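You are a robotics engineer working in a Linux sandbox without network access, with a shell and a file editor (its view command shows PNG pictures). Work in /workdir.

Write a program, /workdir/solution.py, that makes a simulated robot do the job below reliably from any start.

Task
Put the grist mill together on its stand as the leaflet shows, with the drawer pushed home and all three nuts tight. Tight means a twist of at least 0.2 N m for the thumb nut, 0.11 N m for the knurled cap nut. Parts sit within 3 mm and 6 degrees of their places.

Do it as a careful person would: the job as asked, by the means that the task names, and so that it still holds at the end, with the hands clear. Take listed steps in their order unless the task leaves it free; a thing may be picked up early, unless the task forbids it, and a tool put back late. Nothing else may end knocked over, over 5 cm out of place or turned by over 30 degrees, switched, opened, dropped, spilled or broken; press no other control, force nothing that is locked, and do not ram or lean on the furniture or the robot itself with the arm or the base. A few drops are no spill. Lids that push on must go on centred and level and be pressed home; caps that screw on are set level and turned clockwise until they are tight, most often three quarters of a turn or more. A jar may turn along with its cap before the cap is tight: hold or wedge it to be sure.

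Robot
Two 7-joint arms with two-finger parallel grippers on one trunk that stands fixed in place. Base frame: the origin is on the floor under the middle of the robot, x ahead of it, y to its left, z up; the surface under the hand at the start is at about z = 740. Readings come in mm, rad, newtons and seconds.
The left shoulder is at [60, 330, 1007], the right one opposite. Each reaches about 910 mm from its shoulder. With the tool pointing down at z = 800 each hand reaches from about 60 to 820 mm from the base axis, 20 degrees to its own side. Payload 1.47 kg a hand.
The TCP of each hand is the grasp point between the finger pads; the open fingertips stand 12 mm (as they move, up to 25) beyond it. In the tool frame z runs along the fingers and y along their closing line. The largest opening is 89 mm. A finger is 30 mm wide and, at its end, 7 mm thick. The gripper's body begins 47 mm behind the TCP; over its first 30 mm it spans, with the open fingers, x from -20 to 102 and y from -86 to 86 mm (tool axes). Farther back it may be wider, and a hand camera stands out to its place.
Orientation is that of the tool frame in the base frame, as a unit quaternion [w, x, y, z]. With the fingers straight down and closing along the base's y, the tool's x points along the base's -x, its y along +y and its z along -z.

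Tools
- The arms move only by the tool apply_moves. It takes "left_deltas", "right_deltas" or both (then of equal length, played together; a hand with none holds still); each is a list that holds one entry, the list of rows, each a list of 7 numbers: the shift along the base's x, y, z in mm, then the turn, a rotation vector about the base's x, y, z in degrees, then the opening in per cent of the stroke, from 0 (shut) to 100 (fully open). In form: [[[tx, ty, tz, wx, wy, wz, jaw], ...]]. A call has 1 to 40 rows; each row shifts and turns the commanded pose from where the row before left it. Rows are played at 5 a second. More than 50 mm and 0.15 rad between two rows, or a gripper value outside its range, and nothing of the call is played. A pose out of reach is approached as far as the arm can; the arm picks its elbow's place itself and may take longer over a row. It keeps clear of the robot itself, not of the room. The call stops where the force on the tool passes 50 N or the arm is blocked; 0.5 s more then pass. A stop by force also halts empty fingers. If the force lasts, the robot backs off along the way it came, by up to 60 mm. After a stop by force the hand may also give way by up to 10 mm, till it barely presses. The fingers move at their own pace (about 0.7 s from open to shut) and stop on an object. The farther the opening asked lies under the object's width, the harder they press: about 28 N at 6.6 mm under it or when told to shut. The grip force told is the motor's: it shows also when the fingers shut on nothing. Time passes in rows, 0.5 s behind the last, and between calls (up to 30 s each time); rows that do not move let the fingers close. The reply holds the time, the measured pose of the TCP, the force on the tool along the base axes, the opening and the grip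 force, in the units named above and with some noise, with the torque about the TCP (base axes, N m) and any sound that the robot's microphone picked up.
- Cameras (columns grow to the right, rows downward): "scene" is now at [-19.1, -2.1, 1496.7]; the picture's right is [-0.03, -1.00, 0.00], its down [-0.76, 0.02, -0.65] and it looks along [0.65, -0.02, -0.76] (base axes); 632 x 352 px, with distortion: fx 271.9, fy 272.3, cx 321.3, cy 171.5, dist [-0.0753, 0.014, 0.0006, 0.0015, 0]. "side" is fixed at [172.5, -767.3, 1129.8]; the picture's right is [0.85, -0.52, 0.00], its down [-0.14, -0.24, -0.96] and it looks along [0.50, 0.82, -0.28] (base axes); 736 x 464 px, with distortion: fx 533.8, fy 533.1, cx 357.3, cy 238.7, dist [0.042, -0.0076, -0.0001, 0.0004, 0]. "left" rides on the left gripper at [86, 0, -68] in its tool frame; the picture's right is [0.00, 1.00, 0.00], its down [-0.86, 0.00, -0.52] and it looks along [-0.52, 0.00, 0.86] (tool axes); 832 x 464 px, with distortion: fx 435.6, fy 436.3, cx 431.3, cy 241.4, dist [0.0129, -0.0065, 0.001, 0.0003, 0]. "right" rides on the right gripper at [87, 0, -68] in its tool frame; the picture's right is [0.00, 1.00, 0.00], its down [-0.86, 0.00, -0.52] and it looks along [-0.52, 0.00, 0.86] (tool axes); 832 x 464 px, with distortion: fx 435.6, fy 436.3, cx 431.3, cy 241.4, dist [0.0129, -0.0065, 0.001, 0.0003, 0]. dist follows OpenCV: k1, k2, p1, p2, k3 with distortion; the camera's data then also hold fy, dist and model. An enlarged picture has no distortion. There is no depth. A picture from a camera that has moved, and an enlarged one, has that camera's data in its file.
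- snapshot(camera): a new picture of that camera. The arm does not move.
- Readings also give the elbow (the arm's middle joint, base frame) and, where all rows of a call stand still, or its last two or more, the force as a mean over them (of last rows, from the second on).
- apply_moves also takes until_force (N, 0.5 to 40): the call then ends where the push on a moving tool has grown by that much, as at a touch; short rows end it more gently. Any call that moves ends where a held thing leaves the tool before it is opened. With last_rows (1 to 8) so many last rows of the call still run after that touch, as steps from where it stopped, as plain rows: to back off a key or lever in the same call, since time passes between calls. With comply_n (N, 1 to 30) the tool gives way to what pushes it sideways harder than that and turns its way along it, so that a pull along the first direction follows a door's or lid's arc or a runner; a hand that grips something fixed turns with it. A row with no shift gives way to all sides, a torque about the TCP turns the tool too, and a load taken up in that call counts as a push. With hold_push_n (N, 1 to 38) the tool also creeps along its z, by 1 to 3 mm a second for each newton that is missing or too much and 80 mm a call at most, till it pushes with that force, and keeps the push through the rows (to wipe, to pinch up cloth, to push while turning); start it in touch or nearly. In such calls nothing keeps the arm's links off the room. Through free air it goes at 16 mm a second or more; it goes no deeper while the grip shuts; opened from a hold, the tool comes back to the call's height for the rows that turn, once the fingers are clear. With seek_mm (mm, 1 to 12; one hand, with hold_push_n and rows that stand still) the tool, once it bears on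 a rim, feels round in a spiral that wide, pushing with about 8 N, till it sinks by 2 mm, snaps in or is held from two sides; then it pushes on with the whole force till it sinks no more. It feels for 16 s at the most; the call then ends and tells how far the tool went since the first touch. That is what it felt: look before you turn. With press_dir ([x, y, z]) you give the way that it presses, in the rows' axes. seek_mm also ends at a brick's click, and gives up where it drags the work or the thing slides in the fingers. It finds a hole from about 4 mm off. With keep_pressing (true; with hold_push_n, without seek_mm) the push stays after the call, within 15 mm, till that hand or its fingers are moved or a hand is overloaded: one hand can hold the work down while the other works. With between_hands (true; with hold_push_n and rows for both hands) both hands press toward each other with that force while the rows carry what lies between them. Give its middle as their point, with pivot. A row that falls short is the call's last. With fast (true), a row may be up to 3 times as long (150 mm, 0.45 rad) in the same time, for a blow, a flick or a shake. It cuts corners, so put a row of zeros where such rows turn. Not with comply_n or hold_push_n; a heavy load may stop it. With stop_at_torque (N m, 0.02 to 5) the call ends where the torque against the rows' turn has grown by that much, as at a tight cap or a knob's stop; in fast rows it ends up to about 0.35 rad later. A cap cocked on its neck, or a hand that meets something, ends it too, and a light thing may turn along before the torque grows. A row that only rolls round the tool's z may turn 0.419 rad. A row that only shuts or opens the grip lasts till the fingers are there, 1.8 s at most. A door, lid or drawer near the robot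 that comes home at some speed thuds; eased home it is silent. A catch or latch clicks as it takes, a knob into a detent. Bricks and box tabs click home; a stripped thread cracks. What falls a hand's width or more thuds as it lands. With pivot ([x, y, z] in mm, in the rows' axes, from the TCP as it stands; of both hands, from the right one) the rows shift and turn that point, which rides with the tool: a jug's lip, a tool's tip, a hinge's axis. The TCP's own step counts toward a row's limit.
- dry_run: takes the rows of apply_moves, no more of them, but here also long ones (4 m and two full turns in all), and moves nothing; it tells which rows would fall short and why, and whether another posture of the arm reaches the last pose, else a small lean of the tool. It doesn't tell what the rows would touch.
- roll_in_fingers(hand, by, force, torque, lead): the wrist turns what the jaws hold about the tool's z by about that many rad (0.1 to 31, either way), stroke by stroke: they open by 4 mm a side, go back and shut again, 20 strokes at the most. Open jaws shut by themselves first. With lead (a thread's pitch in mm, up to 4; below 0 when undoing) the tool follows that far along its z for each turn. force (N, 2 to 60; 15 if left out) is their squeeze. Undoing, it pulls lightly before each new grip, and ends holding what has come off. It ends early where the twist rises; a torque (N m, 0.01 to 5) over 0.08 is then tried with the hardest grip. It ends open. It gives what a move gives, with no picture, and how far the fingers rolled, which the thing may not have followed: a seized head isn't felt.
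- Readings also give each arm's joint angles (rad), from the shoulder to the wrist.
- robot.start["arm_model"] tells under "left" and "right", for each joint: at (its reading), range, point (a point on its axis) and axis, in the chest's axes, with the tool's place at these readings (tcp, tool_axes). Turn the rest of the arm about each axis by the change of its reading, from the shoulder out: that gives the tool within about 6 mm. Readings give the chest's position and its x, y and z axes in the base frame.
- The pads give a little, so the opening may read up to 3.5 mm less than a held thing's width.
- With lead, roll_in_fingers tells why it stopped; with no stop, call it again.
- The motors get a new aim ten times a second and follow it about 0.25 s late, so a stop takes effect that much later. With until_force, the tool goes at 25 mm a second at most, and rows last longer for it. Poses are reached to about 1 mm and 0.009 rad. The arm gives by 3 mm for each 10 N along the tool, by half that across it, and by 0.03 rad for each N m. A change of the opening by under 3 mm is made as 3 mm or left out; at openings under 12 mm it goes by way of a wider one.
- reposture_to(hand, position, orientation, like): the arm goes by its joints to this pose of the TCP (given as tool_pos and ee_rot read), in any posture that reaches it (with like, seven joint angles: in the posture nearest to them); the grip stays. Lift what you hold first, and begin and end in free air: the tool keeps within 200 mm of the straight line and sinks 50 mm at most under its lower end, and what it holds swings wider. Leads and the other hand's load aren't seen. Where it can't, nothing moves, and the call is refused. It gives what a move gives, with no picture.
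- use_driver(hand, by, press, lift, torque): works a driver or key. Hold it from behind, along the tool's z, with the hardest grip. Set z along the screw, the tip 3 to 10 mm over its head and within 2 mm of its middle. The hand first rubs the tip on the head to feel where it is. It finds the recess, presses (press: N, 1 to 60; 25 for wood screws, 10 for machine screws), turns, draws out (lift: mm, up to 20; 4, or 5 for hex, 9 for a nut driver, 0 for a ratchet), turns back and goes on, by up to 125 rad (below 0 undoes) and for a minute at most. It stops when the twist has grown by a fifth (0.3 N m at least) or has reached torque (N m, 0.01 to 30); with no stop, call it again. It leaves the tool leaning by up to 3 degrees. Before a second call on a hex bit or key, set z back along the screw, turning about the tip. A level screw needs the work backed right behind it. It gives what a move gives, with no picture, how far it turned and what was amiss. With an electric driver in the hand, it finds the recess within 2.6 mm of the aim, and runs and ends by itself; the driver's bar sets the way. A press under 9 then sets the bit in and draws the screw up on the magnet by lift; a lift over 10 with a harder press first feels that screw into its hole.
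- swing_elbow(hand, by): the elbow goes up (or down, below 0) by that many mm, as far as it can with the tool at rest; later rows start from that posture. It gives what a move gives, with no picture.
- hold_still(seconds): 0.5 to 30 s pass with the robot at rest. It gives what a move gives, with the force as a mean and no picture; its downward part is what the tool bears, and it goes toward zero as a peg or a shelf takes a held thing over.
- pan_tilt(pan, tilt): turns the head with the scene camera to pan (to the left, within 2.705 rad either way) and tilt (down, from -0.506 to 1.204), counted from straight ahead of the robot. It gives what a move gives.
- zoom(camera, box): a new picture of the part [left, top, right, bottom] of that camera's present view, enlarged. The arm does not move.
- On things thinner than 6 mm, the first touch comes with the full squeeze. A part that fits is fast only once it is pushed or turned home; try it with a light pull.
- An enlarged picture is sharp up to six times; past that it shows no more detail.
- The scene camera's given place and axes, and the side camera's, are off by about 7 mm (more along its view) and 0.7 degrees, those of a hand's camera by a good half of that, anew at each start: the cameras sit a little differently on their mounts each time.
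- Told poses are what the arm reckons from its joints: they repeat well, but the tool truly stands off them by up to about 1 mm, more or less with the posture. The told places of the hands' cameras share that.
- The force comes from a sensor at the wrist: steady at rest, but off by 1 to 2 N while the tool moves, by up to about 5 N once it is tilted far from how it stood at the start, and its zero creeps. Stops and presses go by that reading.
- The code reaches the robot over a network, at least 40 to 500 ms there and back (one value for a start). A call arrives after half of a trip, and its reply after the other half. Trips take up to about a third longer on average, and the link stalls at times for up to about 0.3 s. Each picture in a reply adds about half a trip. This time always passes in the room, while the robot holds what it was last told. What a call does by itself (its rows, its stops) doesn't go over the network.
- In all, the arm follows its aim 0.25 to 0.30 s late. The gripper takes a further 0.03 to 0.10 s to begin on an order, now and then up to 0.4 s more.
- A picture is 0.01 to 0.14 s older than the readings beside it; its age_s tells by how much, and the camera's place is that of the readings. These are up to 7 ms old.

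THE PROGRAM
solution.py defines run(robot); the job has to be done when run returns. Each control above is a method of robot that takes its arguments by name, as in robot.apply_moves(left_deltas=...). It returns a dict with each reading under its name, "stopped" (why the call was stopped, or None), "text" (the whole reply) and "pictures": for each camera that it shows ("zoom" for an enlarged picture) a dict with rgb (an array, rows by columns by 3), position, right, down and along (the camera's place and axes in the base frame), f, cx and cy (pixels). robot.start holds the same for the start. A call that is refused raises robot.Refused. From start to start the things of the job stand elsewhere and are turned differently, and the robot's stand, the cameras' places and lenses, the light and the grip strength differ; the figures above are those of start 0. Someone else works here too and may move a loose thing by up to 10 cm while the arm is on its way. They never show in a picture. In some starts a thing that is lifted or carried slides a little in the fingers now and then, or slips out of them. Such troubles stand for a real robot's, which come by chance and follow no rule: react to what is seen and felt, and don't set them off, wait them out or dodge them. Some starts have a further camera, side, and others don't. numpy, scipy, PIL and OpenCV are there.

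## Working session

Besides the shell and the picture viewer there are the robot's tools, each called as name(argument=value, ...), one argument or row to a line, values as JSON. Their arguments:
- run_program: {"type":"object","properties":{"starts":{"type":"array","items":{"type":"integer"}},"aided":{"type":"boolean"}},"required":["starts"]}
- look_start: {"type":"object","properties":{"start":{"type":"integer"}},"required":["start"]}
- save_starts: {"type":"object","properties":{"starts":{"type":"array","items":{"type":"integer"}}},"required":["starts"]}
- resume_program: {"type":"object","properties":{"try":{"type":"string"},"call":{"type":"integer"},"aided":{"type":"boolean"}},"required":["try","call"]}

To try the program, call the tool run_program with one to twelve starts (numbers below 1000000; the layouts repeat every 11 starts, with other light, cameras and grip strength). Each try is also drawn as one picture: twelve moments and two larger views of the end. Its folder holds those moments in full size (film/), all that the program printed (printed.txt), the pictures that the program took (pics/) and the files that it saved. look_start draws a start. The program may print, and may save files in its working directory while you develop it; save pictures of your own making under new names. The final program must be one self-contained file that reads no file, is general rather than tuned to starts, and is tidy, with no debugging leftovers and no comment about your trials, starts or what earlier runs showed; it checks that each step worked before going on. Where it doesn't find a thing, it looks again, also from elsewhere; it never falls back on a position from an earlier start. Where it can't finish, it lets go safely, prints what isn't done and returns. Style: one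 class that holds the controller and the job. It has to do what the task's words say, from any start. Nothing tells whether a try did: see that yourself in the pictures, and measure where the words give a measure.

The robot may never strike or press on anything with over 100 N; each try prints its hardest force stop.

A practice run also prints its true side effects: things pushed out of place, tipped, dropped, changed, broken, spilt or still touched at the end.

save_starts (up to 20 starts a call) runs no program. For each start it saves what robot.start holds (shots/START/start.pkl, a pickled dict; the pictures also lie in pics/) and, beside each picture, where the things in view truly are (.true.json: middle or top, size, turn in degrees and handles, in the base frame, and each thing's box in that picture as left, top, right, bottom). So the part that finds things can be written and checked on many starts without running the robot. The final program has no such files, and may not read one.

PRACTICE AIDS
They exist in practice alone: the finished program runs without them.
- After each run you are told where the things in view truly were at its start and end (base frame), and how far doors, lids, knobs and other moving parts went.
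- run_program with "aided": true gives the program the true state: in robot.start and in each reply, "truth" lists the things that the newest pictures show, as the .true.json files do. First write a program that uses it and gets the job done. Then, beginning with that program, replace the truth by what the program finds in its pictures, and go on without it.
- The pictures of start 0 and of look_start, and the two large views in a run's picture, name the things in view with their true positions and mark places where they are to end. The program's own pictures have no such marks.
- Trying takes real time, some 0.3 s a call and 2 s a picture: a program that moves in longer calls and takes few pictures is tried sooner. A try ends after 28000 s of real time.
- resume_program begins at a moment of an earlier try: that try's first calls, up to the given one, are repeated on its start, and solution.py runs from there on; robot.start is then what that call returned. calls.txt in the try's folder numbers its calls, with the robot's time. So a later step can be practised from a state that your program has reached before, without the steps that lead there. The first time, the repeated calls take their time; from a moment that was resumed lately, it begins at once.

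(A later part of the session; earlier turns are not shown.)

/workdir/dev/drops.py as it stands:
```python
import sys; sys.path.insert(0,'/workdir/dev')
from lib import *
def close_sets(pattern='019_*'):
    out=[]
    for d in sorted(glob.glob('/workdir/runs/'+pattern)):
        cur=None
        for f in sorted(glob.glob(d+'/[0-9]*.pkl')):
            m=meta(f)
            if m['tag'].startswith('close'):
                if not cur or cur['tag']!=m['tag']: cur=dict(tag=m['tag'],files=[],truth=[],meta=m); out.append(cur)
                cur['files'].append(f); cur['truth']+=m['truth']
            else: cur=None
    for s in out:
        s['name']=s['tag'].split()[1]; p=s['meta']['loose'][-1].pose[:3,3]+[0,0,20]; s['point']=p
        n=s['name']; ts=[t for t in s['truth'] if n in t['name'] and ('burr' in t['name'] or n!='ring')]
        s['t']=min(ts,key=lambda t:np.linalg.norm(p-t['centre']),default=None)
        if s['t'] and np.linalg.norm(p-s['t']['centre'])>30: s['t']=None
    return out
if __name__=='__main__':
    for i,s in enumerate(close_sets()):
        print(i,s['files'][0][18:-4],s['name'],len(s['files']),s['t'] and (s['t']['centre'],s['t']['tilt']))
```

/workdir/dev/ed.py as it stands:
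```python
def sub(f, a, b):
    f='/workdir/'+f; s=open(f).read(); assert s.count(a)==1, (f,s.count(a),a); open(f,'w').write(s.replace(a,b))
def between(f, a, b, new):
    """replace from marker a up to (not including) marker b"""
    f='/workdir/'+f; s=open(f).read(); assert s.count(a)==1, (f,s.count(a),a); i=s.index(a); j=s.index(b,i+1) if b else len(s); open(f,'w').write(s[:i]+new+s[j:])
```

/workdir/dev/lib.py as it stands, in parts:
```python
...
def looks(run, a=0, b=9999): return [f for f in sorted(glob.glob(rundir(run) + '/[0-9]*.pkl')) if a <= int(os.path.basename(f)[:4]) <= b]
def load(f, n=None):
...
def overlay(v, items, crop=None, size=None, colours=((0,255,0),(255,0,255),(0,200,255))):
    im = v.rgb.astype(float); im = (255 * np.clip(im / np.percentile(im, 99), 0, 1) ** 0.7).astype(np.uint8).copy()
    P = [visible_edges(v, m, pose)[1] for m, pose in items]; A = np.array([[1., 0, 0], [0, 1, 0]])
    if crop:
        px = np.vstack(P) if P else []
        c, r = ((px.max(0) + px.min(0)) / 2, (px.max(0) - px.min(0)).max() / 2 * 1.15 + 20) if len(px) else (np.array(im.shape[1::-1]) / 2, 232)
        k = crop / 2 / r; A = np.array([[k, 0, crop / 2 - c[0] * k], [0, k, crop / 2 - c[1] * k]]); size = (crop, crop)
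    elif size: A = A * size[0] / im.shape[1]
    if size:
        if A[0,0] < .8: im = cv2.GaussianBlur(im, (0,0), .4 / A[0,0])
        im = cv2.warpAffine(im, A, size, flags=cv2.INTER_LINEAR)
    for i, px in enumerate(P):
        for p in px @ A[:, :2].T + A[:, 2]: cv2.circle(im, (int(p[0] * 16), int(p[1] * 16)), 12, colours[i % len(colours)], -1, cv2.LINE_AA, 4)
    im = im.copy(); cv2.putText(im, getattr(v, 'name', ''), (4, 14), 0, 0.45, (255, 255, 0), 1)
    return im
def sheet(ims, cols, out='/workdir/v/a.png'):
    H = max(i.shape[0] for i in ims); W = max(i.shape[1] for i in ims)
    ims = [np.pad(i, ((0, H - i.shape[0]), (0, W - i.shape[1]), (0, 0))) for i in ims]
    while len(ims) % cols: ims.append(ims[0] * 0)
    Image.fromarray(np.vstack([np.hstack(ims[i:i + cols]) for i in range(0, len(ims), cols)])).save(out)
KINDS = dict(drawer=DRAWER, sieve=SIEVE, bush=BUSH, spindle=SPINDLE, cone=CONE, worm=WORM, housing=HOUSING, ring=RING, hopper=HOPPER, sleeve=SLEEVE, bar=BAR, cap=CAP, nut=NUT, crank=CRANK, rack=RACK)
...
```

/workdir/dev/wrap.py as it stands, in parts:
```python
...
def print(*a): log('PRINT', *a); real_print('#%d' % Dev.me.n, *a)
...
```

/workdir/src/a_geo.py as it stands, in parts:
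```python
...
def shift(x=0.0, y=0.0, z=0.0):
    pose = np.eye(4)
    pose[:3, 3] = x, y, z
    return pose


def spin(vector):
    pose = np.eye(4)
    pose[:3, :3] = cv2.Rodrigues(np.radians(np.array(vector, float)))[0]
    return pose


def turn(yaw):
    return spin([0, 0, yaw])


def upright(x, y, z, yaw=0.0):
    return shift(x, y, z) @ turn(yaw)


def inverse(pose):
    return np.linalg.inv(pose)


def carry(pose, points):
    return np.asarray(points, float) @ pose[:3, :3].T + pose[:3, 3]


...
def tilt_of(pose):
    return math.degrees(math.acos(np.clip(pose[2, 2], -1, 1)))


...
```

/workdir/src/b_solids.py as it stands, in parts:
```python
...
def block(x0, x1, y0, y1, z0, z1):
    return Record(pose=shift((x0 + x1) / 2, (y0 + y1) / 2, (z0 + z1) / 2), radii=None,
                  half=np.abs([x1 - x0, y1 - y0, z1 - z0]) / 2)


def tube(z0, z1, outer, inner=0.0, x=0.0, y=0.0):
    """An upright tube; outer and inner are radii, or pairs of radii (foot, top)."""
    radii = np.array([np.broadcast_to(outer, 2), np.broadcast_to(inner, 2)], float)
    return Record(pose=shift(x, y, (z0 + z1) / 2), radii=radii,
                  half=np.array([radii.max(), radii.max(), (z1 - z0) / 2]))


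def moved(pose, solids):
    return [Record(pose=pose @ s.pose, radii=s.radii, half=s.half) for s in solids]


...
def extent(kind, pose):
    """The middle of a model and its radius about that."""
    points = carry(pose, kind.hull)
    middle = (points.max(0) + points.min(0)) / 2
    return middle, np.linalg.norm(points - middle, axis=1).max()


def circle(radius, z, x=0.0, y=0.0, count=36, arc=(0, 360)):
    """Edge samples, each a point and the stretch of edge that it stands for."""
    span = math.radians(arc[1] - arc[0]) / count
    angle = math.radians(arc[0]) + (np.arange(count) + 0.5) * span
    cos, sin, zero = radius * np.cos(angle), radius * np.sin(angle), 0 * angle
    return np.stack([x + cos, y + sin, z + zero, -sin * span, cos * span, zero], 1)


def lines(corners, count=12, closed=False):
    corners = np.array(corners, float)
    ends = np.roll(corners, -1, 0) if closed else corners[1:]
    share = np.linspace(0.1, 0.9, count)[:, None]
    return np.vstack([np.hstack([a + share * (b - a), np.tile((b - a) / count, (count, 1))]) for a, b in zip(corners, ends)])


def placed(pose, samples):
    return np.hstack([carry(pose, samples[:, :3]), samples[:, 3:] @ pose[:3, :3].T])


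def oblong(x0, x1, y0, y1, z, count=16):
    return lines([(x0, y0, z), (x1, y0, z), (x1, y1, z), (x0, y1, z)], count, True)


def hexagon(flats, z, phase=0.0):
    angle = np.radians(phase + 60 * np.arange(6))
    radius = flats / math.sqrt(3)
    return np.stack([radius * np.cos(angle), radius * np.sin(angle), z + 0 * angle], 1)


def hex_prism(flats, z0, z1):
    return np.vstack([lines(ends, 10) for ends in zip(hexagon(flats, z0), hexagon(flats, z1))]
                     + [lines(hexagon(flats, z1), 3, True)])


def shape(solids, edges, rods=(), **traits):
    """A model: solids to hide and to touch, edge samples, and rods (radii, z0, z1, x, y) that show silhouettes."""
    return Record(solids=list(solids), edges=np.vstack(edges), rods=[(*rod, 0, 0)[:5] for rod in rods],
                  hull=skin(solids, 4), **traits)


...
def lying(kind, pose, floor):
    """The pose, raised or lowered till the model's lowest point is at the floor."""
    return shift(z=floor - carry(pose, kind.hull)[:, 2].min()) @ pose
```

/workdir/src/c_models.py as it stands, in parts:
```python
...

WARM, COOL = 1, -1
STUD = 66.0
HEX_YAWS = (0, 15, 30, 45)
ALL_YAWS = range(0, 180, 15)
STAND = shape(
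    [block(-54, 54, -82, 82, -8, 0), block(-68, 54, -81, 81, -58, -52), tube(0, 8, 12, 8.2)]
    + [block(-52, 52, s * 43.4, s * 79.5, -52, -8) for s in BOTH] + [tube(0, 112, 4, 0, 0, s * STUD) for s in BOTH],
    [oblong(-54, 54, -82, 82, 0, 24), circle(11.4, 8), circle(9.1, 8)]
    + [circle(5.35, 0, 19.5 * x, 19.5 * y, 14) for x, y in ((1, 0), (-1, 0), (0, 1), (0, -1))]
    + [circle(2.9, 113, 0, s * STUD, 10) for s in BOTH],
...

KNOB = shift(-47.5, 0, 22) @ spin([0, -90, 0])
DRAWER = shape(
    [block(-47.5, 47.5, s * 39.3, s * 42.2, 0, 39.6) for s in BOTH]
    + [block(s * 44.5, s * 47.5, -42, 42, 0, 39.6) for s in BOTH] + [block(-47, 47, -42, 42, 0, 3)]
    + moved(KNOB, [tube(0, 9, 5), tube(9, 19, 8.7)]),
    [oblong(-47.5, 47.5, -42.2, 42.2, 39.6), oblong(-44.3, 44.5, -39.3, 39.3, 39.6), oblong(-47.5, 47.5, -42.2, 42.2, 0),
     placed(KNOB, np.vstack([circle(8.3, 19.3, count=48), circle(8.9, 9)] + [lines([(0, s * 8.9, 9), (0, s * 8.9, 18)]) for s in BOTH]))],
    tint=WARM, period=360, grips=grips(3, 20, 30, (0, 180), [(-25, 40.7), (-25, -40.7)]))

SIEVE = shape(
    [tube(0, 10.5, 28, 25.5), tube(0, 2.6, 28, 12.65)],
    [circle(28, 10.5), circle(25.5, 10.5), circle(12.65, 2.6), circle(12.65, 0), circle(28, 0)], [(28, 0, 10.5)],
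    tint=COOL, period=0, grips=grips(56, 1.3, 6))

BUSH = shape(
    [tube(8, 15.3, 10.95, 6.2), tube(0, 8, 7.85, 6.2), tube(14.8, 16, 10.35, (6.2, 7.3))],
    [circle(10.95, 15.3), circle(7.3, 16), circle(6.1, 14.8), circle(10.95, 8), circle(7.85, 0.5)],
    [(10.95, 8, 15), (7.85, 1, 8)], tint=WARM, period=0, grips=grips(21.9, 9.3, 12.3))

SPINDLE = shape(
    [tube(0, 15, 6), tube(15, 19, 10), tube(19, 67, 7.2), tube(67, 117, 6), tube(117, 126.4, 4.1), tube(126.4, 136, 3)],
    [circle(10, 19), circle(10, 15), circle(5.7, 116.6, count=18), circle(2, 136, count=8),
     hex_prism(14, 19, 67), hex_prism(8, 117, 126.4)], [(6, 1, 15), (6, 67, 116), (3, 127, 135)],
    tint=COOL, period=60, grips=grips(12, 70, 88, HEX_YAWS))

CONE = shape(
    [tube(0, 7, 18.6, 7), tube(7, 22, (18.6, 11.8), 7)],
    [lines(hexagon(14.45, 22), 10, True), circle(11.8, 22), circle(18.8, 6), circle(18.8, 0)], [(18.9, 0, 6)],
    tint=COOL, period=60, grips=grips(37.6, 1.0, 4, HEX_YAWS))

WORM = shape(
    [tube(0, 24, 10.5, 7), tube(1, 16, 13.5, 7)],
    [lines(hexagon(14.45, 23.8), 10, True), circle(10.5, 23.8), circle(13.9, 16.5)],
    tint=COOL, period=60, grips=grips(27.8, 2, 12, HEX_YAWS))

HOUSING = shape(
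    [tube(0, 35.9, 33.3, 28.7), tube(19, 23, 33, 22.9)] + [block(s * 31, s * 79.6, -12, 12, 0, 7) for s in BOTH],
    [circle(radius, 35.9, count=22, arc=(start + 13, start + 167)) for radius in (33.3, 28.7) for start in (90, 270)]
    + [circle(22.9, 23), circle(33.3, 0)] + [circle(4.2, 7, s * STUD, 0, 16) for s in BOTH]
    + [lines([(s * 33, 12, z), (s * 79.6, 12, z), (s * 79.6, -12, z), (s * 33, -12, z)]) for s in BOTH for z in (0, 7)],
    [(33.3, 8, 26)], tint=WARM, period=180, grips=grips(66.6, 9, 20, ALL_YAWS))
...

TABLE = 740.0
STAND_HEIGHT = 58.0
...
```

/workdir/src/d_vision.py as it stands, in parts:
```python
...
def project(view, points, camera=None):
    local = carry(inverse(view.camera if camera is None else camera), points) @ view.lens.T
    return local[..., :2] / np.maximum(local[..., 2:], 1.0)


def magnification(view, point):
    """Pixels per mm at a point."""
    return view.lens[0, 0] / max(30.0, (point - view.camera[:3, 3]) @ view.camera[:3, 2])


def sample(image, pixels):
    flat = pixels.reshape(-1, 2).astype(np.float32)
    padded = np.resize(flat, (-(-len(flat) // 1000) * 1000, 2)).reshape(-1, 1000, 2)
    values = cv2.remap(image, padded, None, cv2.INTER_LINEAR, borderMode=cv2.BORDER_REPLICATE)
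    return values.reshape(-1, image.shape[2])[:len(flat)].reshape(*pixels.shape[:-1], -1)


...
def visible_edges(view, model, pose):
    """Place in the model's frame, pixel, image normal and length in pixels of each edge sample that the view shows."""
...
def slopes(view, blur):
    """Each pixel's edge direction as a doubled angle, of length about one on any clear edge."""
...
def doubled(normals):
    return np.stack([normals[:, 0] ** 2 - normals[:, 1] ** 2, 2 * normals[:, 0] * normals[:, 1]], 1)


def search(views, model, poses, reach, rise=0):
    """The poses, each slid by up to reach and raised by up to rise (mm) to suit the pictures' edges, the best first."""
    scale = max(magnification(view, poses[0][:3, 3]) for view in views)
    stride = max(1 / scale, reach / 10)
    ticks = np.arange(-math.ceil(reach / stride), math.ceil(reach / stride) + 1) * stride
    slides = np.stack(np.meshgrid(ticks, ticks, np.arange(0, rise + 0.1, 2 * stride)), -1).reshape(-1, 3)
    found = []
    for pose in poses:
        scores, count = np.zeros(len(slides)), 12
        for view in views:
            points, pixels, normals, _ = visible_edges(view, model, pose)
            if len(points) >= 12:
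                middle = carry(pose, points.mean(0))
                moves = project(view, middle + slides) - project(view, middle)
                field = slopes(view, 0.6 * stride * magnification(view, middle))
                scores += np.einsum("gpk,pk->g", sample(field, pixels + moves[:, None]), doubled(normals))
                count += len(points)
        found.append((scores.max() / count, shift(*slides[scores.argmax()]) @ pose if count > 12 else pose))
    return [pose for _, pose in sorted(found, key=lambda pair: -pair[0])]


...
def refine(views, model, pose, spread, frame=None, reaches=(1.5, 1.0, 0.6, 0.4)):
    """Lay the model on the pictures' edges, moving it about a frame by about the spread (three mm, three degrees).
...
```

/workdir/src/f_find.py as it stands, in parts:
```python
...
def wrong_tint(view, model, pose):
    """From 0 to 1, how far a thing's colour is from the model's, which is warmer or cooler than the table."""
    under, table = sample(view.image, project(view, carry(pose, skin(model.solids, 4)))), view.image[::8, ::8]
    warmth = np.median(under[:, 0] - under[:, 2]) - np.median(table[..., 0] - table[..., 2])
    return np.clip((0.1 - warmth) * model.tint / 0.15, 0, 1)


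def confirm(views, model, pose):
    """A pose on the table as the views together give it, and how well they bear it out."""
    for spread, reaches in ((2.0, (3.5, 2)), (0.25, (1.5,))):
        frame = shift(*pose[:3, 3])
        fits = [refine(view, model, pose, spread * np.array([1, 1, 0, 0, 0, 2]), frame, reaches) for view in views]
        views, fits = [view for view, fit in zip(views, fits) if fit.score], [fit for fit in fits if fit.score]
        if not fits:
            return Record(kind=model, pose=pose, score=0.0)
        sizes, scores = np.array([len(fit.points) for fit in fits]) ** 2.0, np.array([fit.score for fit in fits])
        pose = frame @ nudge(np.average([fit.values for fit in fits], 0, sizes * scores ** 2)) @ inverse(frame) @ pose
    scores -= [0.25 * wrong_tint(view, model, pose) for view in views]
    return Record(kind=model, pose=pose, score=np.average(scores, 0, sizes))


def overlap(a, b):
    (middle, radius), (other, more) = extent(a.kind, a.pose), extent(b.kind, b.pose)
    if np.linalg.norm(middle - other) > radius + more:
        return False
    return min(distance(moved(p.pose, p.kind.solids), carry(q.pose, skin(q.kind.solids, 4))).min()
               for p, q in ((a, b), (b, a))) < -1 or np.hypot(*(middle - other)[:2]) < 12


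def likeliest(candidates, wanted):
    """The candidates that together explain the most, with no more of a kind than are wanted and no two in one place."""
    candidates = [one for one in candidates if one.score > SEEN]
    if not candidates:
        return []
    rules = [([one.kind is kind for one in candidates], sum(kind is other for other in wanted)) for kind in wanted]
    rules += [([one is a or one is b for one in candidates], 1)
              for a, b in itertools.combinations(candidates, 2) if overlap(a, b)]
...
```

```bash
cd /workdir; python3 - <<'EOF'
import sys; sys.path.insert(0,'dev')
from ed import *
f='src/c_models.py'
sub(f,'''WARM, COOL = 1, -1''','''WARM, COOL = 1, -1''')
between(f,'KNOB = shift','TABLE = 740.0','''KNOB = shift(-47.5, 0, 22) @ spin([0, -90, 0])
DRAWER = shape(
    [block(-47.5, 47.5, s * 39.3, s * 42.2, 0, 39.6) for s in BOTH]
    + [block(s * 44.5, s * 47.5, -42, 42, 0, 39.6) for s in BOTH] + [block(-47, 47, -42, 42, 0, 3)]
    + moved(KNOB, [tube(0, 9, 5), tube(9, 19, 8.7)]),
    [oblong(-47.5, 47.5, -42.2, 42.2, 39.6), oblong(-44.3, 44.5, -39.3, 39.3, 39.6), oblong(-47.5, 47.5, -42.2, 42.2, 0),
     placed(KNOB, np.vstack([circle(8.3, 19.3, count=48), circle(8.9, 9)] + [lines([(0, s * 8.9, 9), (0, s * 8.9, 18)]) for s in BOTH]))]
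    + [lines([(x, y, 0), (x, y, 39.6)], 6) for x in (-47.3, 47.3) for y in (-42, 42)],
    tint=WARM, period=360, rests=tilts(180, 90) + tilts(90, -90, about=(1, 0, 0)),
    grips=grips(3, 20, 30, (0, 180), [(-25, 40.7), (-25, -40.7)]))

SIEVE = shape(
    [tube(0, 10.5, 28, 25.5), tube(0, 2.6, 28, 12.65)],
    [circle(28, 10.5), circle(25.5, 10.5), circle(12.65, 2.6), circle(12.65, 0), circle(28, 0)], [(28, 0, 10.5)],
    tint=COOL, period=0, rests=tilts(180, 90), grips=grips(56, 1.3, 6))

BUSH = shape(
    [tube(8, 15.3, 10.95, 6.2), tube(0, 8, 7.85, 6.2), tube(14.8, 16, 10.35, (6.2, 7.3))],
    [circle(10.95, 15.3), circle(7.3, 16), circle(6.1, 14.8), circle(10.95, 8), circle(7.85, 0.5), circle(6.3, 0)],
    [(10.95, 8, 15), (7.85, 1, 8)], tint=WARM, period=0, rests=tilts(180, 90, 67), grips=grips(21.9, 9.3, 12.3))

SPINDLE = shape(
    [tube(0, 15, 6), tube(15, 19, 10), tube(19, 67, 7.2), tube(67, 117, 6), tube(117, 126.4, 4.1), tube(126.4, 136, 3)],
    [circle(10, 19), circle(10, 15), circle(5.7, 116.6, count=18), circle(2, 136, count=8), circle(5.7, 0, count=18),
     hex_prism(14, 19, 67), hex_prism(8, 117, 126.4)], [(6, 1, 15), (6, 67, 116), (3, 127, 135)],
    tint=COOL, period=60, rests=tilts(92), grips=grips(12, 70, 88, HEX_YAWS))

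CONE = shape(
    [tube(0, 7, 18.6, 7), tube(7, 22, (18.6, 11.8), 7)],
    [lines(hexagon(14.45, 22), 10, True), lines(hexagon(14.45, 0), 10, True), circle(11.8, 22), circle(18.8, 6), circle(18.8, 0)],
    [(18.9, 0, 6), ((18.8, 11.9), 7, 22)], tint=COOL, period=60, rests=tilts(180, 116), grips=grips(37.6, 1.0, 4, HEX_YAWS))

WORM = shape(
    [tube(0, 24, 10.5, 7)] + [tube(z - 1, z + 1, 13.5, 7) for z in (3, 15.5)],
    [lines(hexagon(14.45, z), 10, True) for z in (0.2, 23.8)] + [circle(10.5, 23.8), circle(10.5, 0.2), circle(13.9, 16.5)],
    [(10.5, 0, 24)], tint=COOL, period=60, rests=tilts(90), grips=grips(27.8, 2, 12, HEX_YAWS))

HOUSING = shape(
    [tube(0, 35.9, 33.3, 28.7), tube(19, 23, 33, 22.9)] + [block(s * 31, s * 79.6, -12, 12, 0, 7) for s in BOTH],
    [circle(radius, 35.9, count=22, arc=(start + 13, start + 167)) for radius in (33.3, 28.7) for start in (90, 270)]
    + [circle(22.9, 23), circle(33.3, 0), circle(28.7, 0)] + [circle(4.2, 7, s * STUD, 0, 16) for s in BOTH]
    + [lines([(s * 33, 12, z), (s * 79.6, 12, z), (s * 79.6, -12, z), (s * 33, -12, z)]) for s in BOTH for z in (0, 7)],
    [(33.3, 8, 26)], tint=WARM, period=180, rests=tilts(180) + tilts(90, about=(1, 0, 0)), grips=grips(66.6, 9, 20, ALL_YAWS))

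RING = shape(
    [tube(0, 22, 28.45, (19, 24.9))] + [block(-5.4, 5.4, s * 27, s * 33, 5.9, 12.2) for s in BOTH],
    [circle(28.45, 22), circle(24.9, 22), circle(28.45, 0), circle(20.5, 0)]
    + [lines([(-5.4, s * 28, z), (-5.4, s * 33, z), (5.4, s * 33, z), (5.4, s * 28, z)], 6)
       for s in BOTH for z in (5.9, 12.2)],
    [(28.45, 0, 22)], tint=COOL, period=180, rests=tilts(180, 90), grips=grips(56.9, 13.3, 17.5, ALL_YAWS))

HOPPER = shape(
    [tube(0, 10, 32, 29.15), tube(10, 36, (32, 49), (29.15, 47.4)), tube(36, 47, 49, 47.4)],
    [circle(49, 47, count=48), circle(47.4, 47, count=48), circle(32, 0), circle(29.15, 0), circle(49, 36)],
    [(49, 36, 47), (32, 0, 10), ((32, 49), 10, 36)], tint=COOL, period=0, rests=tilts(180, 90, 65),
    grips=grips(4, 38, 42.5, (0, 180), [(0, 47)]))

SLEEVE = shape(
    [tube(0, 83.6, 8, 4.5)], [circle(8, 83.1, count=24), circle(4.5, 82.6, count=24), circle(8, 0, count=24)],
    [(8, 0, 83)], tint=0, period=0, rests=tilts(90), grips=grips(16, 62, 73))

BAR = shape(
    [block(-80, 80, -14, 14, 0, 7.7)],
    [oblong(-79.9, 79.9, -13.9, 13.9, z) for z in (0, 7.7)] + [circle(8.4, 7.7, count=24)]
    + [circle(4.5, 7.7, s * STUD, 0, 16) for s in BOTH],
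    tint=WARM, period=180, rests=[], grips=grips(28, 0.5, 4))

NUT = shape(
    [tube(4, 13, 13, 4.1), tube(0, 4, 9.9, 4.1)],
    [circle(12.8, 13), circle(4.1, 13, count=24), circle(13.3, 3.9), circle(9.9, 0), circle(4.1, 0, count=24)],
    [(13.35, 4, 12), (9.9, 0, 4)], tint=WARM, period=0, rests=tilts(180, 90), grips=grips(26.6, 3, 8))

CRANK = shape(
    [tube(0, 9, 11, 4), block(8, 76.6, -7, 7, 1.5, 7), tube(7, 23, (7, 10), 0, 70), tube(23, 37, 11.3, 0, 70)],
    [circle(11, 9), circle(11, 0), circle(11.35, 32.1, 70)] + [lines(hexagon(8.3, z, 30), 6, True) for z in (0, 9)]
    + [lines([(9, 7, z), (76.6, 7, z), (76.6, -7, z), (9, -7, z)], 14) for z in (1.5, 7)],
    [(11, 0, 9), (11.35, 23, 32, 70, 0)], tint=COOL, period=360,
    rests=tilts(-159) + tilts(79, -79, about=(1, 0, 0)),
    grips=grips(14, 1.0, 4.2, (0, 180), [(31, 0)]) + grips(22, 1.0, 4.5, (0, 160, 170, 180, 190, 200), fits=False)
    + grips(22.6, 20, 28, range(0, 360, 20), [(70, 0)], fits=False))

CAP = shape(
    [tube(3.6, 13.7, 10.6), tube(0, 3.6, 7.85, 3.2)],
    [circle(10.4, 13.7), circle(11, 3.6), circle(7.85, 0), circle(3.5, 0, count=18)], [(11, 3.6, 12.7), (7.85, 0, 3.6)],
    tint=WARM, period=0, rests=tilts(180, 90, 50), grips=grips(22, 3, 8))

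''')
sub(f,'''WARM, COOL = 1, -1''','''def tilts(*angles, about=(0, 1, 0)):
    """Ways other than upright in which a part can lie."""
    return [spin(angle * np.array(about)) for angle in angles]


WARM, COOL = 1, -1''')
f='src/f_find.py'
between(f,'def confirm(','def overlap(','''def confirm(views, model, pose):
    """A pose on the table as the views together give it, and how well they bear it out."""
    found = refine(views, model, pose, [2, 2, 0, 0, 0, 4], shift(*pose[:3, 3]), (3.5, 2, 1.5))
    if found.score:
        found.score -= 0.25 * np.mean([wrong_tint(match.view, model, found.pose) for match in found.matches])
    return found


def yaws_of(kind, rest, stride):
    """Turns about the vertical that give a resting part all its looks."""
    return range(0, 360 if abs(rest[2, 2]) < 0.99 else kind.period if kind.period > 60 else 1, stride)


def pin_down(views, kind, point, floor):
    """The pose in which a part lies near a point, however it has fallen."""
    middle, fits = shift(*extent(kind, np.eye(4))[0]), []
    for rest in [np.eye(4)] + kind.rests:
        poses = [lying(kind, upright(*point, yaw) @ rest @ inverse(middle), floor) for yaw in yaws_of(kind, rest, 12)]
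        for pose in search(views, kind, poses, 14, 20)[:2]:
            for angle in (14, 14, 7):
                frame = shift(*(pose @ middle)[:3, 3])
                poses = [frame @ spin(side * angle * axis) @ inverse(frame) @ pose for axis in np.eye(3) for side in BOTH]
                poses += [pose @ turn(side * 2 * angle) for side in BOTH if kind.period] + [pose]
                pose = search(views, kind, [shift(z=-3) @ pose for pose in poses], 5, 6)[0]
            fits.append(refine(views, kind, pose, [3, 3, 3, 5, 5, 5], frame, (3, 2, 1.5, 1, 0.7)))
    return max(fits, key=lambda fit: fit.evidence), fits


''')
sub('dev/lib.py','P = [visible_edges(v, m, pose)[1]','P = [visible_edges(v, m, pose)[1]')
EOF
cat > dev/t_pin.py <<'EOF'
import sys; sys.path.insert(0,'/workdir/dev')
from drops import *
S=close_sets(); rng=np.random.default_rng(0); ims=[]
part=int(sys.argv[1]); sel=[int(a) for a in sys.argv[2:]] or range(part,len(S),2)
for i in sel:
    s=S[i]; kind=KINDS[s['name']]; m=s['meta']
    if i==22: s['t']=dict(centre=[452,-82,751],tilt=90)
    if not s['t']: continue
    vs=[load(f) for f in s['files']]
    for v in vs: v.screens+=moved(m['stand'],STAND.solids)
    c=np.array(s['t']['centre']); floor=TABLE+58*(c[2]>805); t=time.time()
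    best,fits=pin_down(vs,kind,c+rng.normal(0,3,3),floor)
    mid=carry(best.pose,extent(kind,np.eye(4))[0])
    other=max([f for f in fits if np.degrees(np.arccos(min(1,f.pose[:3,2]@best.pose[:3,2])))>25],key=lambda f:f.evidence,default=None)
    print(i,s['name'],'true',s['t']['tilt'],'got %.0f'%tilt_of(best.pose),'d',(mid-c).round(1),'low %.1f'%(carry(best.pose,kind.hull)[:,2].min()-floor),'sc %.2f ev %.0f'%(best.score,best.evidence),other and 'next %.0f sc %.2f ev %.0f'%(tilt_of(other.pose),other.score,other.evidence),'%.0fs'%(time.time()-t),flush=True)
    pickle.dump((best.pose),open('/tmp/pin%d.pk'%i,'wb'))
EOF
export OMP_NUM_THREADS=1 OPENBLAS_NUM_THREADS=1; (python3 dev/t_pin.py 0 > /tmp/p0 2>&1 & python3 dev/t_pin.py 1 > /tmp/p1 2>&1; wait); sort -n /tmp/p0 /tmp/p1
```

```text
0 drawer true 0 got 1 d [ 0.4 -0.3 -1.3] low -2.3 sc 0.70 ev 366 next 178 sc 0.66 ev 183 23s
1 worm true 0 got 0 d [ 0.5 -1.5  0.2] low 0.1 sc 0.84 ev 99 next 92 sc 0.45 ev 22 5s
2 bar true 0 got 0 d [ 1.4 -0.4 -0.9] low -1.1 sc 0.81 ev 339 None 3s
3 housing true 90 got 90 d [ 0.7 -0.3  0.1] low -9.4 sc 0.56 ev 168 next 160 sc 0.26 ev -39 13s
4 sleeve true 90 got 93 d [ 0.1  1.  -2.6] low -4.9 sc 0.62 ev 63 next 85 sc 0.58 ev 62 2s
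5 bush true 90 got 89 d [ 0.4 -0.1 -1. ] low -0.9 sc 0.77 ev 65 next 14 sc 0.40 ev 21 8s
6 worm true 90 got 90 d [ 0.5  0.1 -1.1] low -0.5 sc 0.73 ev 65 next 90 sc 0.70 ev 56 5s
7 ring true 0 got 0 d [-0.1  0.4  0.1] low -0.1 sc 0.80 ev 237 next 179 sc 0.48 ev 95 10s
8 crank true 159 got 160 d [ 0.7 -0.7 -0.5] low -2.1 sc 0.77 ev 166 next 15 sc 0.58 ev 77 16s
9 bush true 180 got 179 d [ 0.6  0.6 -0.1] low -0.2 sc 0.84 ev 112 next 0 sc 0.68 ev 70 7s
10 spindle true 0 got 0 d [-0.1  0.2  0.6] low 0.6 sc 0.73 ev 138 next 90 sc 0.23 ev -45 8s
11 sieve true 15 got 14 d [ 0.3 -0.8  1. ] low 0.9 sc 0.76 ev 241 next 158 sc 0.57 ev 73 5s
12 ring true 90 got 90 d [-0.1 -0.1  0.7] low 0.3 sc 0.67 ev 147 next 90 sc 0.48 ev 101 9s
13 nut true 0 got 2 d [-0.6 -0.3 -1.2] low -1.9 sc 0.73 ev 67 next 178 sc 0.45 ev 36 5s
14 drawer true 172 got 171 d [-0.1 -0.1 -0.5] low -1.3 sc 0.74 ev 239 next 8 sc 0.38 ev 133 24s
15 cone true 9 got 9 d [-0.1 -0.2 -0.4] low -0.3 sc 0.76 ev 107 next 170 sc 0.51 ev 10 7s
16 bush true 67 got 67 d [ 0.2 -0.1 -0.2] low -0.5 sc 0.87 ev 87 next 148 sc 0.44 ev 28 9s
17 ring true 0 got 0 d [0.4 0.3 0.1] low -0.1 sc 0.67 ev 211 next 179 sc 0.49 ev 114 9s
19 bush true 180 got 179 d [ 0.5  0.3 -0.3] low -0.4 sc 0.88 ev 117 next 0 sc 0.69 ev 71 9s
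20 nut true 180 got 177 d [-0.2  0.6  0.5] low -0.6 sc 0.75 ev 103 next 1 sc 0.67 ev 65 5s
21 worm true 90 got 104 d [0.1 1.3 3. ] low 2.8 sc 0.52 ev 31 next 76 sc 0.52 ev 30 5s
22 cap true 90 got 89 d [-1.9 -0.3 -0. ] low 0.3 sc 0.80 ev 66 next 167 sc 0.56 ev 41 5s
23 drawer true 178 got 178 d [ 0.3 -0.4 -0.8] low 0.0 sc 0.82 ev 325 next 2 sc 0.45 ev 213 26s
24 crank true 105 got 81 d [-2.3 -3.8  7. ] low 1.8 sc 0.50 ev 96 next 17 sc 0.34 ev 34 16s
25 bush true 105 got 58 d [ 7.6  8.3 11.7] low 14.8 sc 0.57 ev 40 next 71 sc 0.52 ev 36 8s
26 drawer true 0 got 1 d [-0.8 -0.7 -0.4] low -0.9 sc 0.70 ev 348 next 177 sc 0.62 ev 173 25s
27 sieve true 0 got 16 d [-0.6  2.1 -6.3] low 22.0 sc 0.46 ev 81 next 83 sc 0.51 ev 66 5s
28 spindle true 92 got 92 d [ 0.3  0.2 -1.2] low -1.2 sc 0.72 ev 214 next 1 sc 0.21 ev -28 8s
29 worm true 90 got 91 d [ 0.4  0.1 -1.5] low -1.1 sc 0.70 ev 59 next 89 sc 0.69 ev 55 3s
30 sleeve true 90 got 90 d [-0.3  0.1 -1. ] low -1.2 sc 0.91 ev 130 next 20 sc 0.21 ev -27 3s
31 nut true 180 got 178 d [ 0.2 -0.2 -0.7] low 6.3 sc 0.75 ev 104 next 2 sc 0.66 ev 63 4s
32 hopper true 0 got 0 d [-0.1  0.8  1.1] low 0.5 sc 0.90 ev 498 next 168 sc 0.29 ev -7 9s
33 bar true 0 got 2 d [-1.   0.  -0.1] low -0.7 sc 0.87 ev 361 None 3s
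34 crank true 79 got 5 d [-9.1 13.3  3.8] low -4.2 sc 0.32 ev 39 next 78 sc 0.42 ev 32 16s
35 ring true 0 got 0 d [-0.5  0.2  0.2] low 0.0 sc 0.86 ev 255 next 180 sc 0.49 ev 106 10s
36 cone true 0 got 0 d [ 0.  -0.3  0.3] low 0.3 sc 0.73 ev 98 next 116 sc 0.33 ev 3 6s
37 ring true 180 got 180 d [-0.5 -0.7 -0.1] low -0.3 sc 0.73 ev 197 next 1 sc 0.42 ev 39 10s
38 cone true 0 got 0 d [-0.2  0.3  0.2] low 0.1 sc 0.72 ev 97 next 180 sc 0.57 ev 14 6s
39 bush true 67 got 67 d [-1.   0.1  0.5] low 0.2 sc 0.85 ev 90 next 154 sc 0.35 ev 11 10s
40 ring true 19 got 19 d [ 0.1 -0.2  0.8] low 5.3 sc 0.83 ev 238 next 167 sc 0.41 ev 37 10s
41 housing true 11 got 10 d [-0.4  0.1  0.1] low 0.6 sc 0.74 ev 433 next 169 sc 0.44 ev 169 13s
42 sleeve true 0 got 0 d [-0.5 -0.4  0.6] low 0.8 sc 0.91 ev 98 next 114 sc 0.20 ev -16 3s
```

```bash
cd /workdir; cat > dev/show_pin.py <<'EOF'
import sys; sys.path.insert(0,'/workdir/dev')
from drops import *
S=close_sets(); ims=[]
for i in map(int,sys.argv[1:]):
    s=S[i]; pose=pickle.load(open('/tmp/pin%d.pk'%i,'rb'))
    for f in s['files']: ims.append(overlay(load(f),[(KINDS[s['name']],pose)],crop=256))
sheet(ims,6)
EOF
python3 dev/show_pin.py 3 4 21 24 25 34 27 0
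```

```text
(no output)
```

View /workdir/v/a.png

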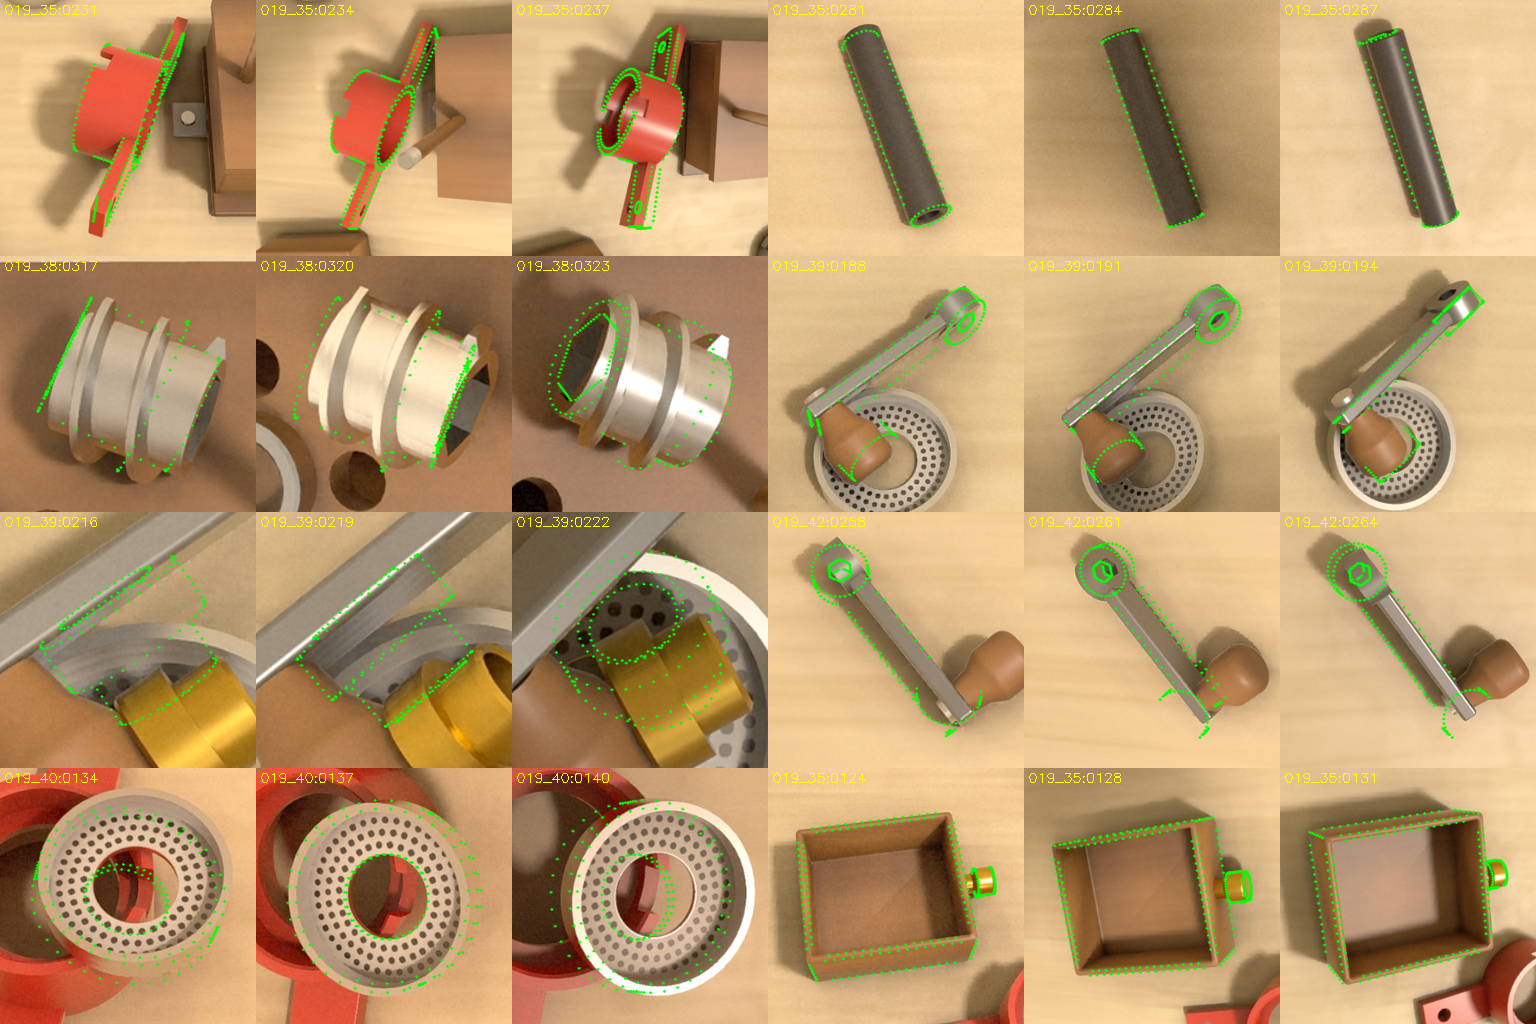

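```bash
cd /workdir; python3 - <<'EOF'
import sys; sys.path.insert(0,'dev')
from ed import *
f='src/d_vision.py'
sub(f,'''                moves = project(view, middle + slides) - project(view, middle)
                field = slopes(view, 0.6 * stride * magnification(view, middle))
                scores += np.einsum("gpk,pk->g", sample(field, pixels + moves[:, None]), doubled(normals))
''','''                step = stride * magnification(view, middle)
                moves = np.round((project(view, middle + slides) - project(view, middle)) / step)
                _, first, index = np.unique(moves @ [1e4, 1], return_index=True, return_inverse=True)
                edges = sample(slopes(view, 0.6 * step), pixels + step * moves[first, None])
                scores += np.einsum("gpk,pk->g", edges, doubled(normals))[index]
''')
f='src/f_find.py'
between(f,'def pin_down(','def overlap(','''def jiggle(views, kind, pose):
    """A part's pose in any attitude near the given one."""
    middle = shift(*extent(kind, np.eye(4))[0])
    for angle in (14, 14, 7):
        frame = shift(*(pose @ middle)[:3, 3])
        poses = [frame @ spin(side * angle * axis) @ inverse(frame) @ pose for axis in np.eye(3) for side in BOTH]
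        poses += [pose @ turn(side * 2 * angle) for side in BOTH if kind.period] + [pose]
        pose = search(views, kind, [shift(z=-3) @ pose for pose in poses], 5, 6)[0]
    return refine(views, kind, pose, [3, 3, 3, 5, 5, 5], frame, (3, 2, 1.5, 1, 0.7))


def pin_down(views, kind, point, floor):
    """How a part lies near a point: at rest on the floor, or propped on something."""
    middle, fits = extent(kind, np.eye(4))[0], []
    for rest in [np.eye(4)] + kind.rests:
        poses = [lying(kind, upright(*point, yaw) @ rest @ shift(*-middle), floor) for yaw in yaws_of(kind, rest, 10)]
        for pose in search(views, kind, poses, 14)[:3]:
            fit = refine(views, kind, pose, [3, 3, 0.3, 0.1, 0.1, 5], shift(*carry(pose, middle)), (3, 2, 1.5, 1, 0.7))
            fit.pose, fit.evidence = lying(kind, upright(0, 0, 0) @ fit.pose, floor), 1.2 * fit.evidence
            fits.append(fit)
        for pose in search(views, kind, poses, 14, 42)[:3]:
            fit = jiggle(views, kind, pose)
            if carry(fit.pose, kind.hull)[:, 2].min() > floor - 3:
                fits.append(fit)
    for fit in fits:
        fit.evidence *= 1 - 0.5 * np.mean([wrong_tint(view, kind, fit.pose) for view in views])
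    return max(fits, key=lambda fit: fit.evidence), fits


''')
f='src/c_models.py'
sub(f,'rests=tilts(180) + tilts(90, about=(1, 0, 0)), grips','rests=tilts(180) + [spin([0, s * 16, 0]) @ spin([90, 0, 0]) for s in BOTH],\n    grips')
sub(f,'[(11, 0, 9), (11.35, 23, 32, 70, 0)]','[(11, 0, 9), ((7, 8), 8, 15, 70, 0), ((8, 11.3), 15, 21, 70, 0), (11.35, 22, 32, 70, 0)]')
EOF
cat > /tmp/crk.py <<'EOF'
import sys; sys.path.insert(0,'/workdir/dev')
from drops import *
S=close_sets(); ims=[]
for i in (34,24,8):
    s=S[i]; print(s['t']); vs=[load(f) for f in s['files']]; mid=extent(CRANK,np.eye(4))[0]; c=np.array(s['t']['centre'])
    fits=[]
    for tilt in (s['t']['tilt'],-s['t']['tilt']) :
        rest=spin([tilt,0,0]) if i!=8 else spin([0,tilt,0])
        poses=[upright(*c,yaw)@rest@shift(*-mid) for yaw in range(0,360,5)]
        fits+=[jiggle(vs,CRANK,p) for p in search(vs,CRANK,poses,4)[:3]]
    b=max(fits,key=lambda f:f.evidence); print(i,b.score,b.evidence,tilt_of(b.pose),b.pose[2,:3],carry(b.pose,mid)-c, carry(b.pose,CRANK.hull)[:,2].min())
    ims+=[overlay(v,[(CRANK,b.pose)],crop=400) for v in vs]
sheet(ims,3)
EOF
export OMP_NUM_THREADS=1 OPENBLAS_NUM_THREADS=1; python3 /tmp/crk.py
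```

```text
{'name': 'mill crank', 'centre': [577.0, 381.0, 752.0], 'size': [92.0, 23.0, 38.0], 'yaw': -142.0, 'tilt': 79, 'foot_top_z': [735.0, 770.0]}
34 0.661692022528402 130.96306147873673 80.14611191774966 [-0.05 -0.98  0.17] [ 0.21 -0.15  0.97] 740.640722988615
{'name': 'mill crank', 'centre': [820.0, -22.0, 752.0], 'size': [92.0, 23.0, 38.0], 'yaw': 132.0, 'tilt': 105, 'foot_top_z': [731.0, 774.0]}
24 0.6599618151730096 139.46689489096815 108.62040762913146 [ 0.13 -0.94 -0.32] [ 0.78 -0.86 -0.5 ] 739.4483923228476
{'name': 'mill crank', 'centre': [434.0, 88.0, 748.0], 'size': [92.0, 23.0, 38.0], 'yaw': 121.0, 'tilt': 159, 'foot_top_z': [713.0, 783.0]}
8 0.7677275867910212 167.1399412255634 160.15338184314712 [ 0.33 -0.07 -0.94] [ 0.65 -0.71 -0.44] 737.9591691338356
```

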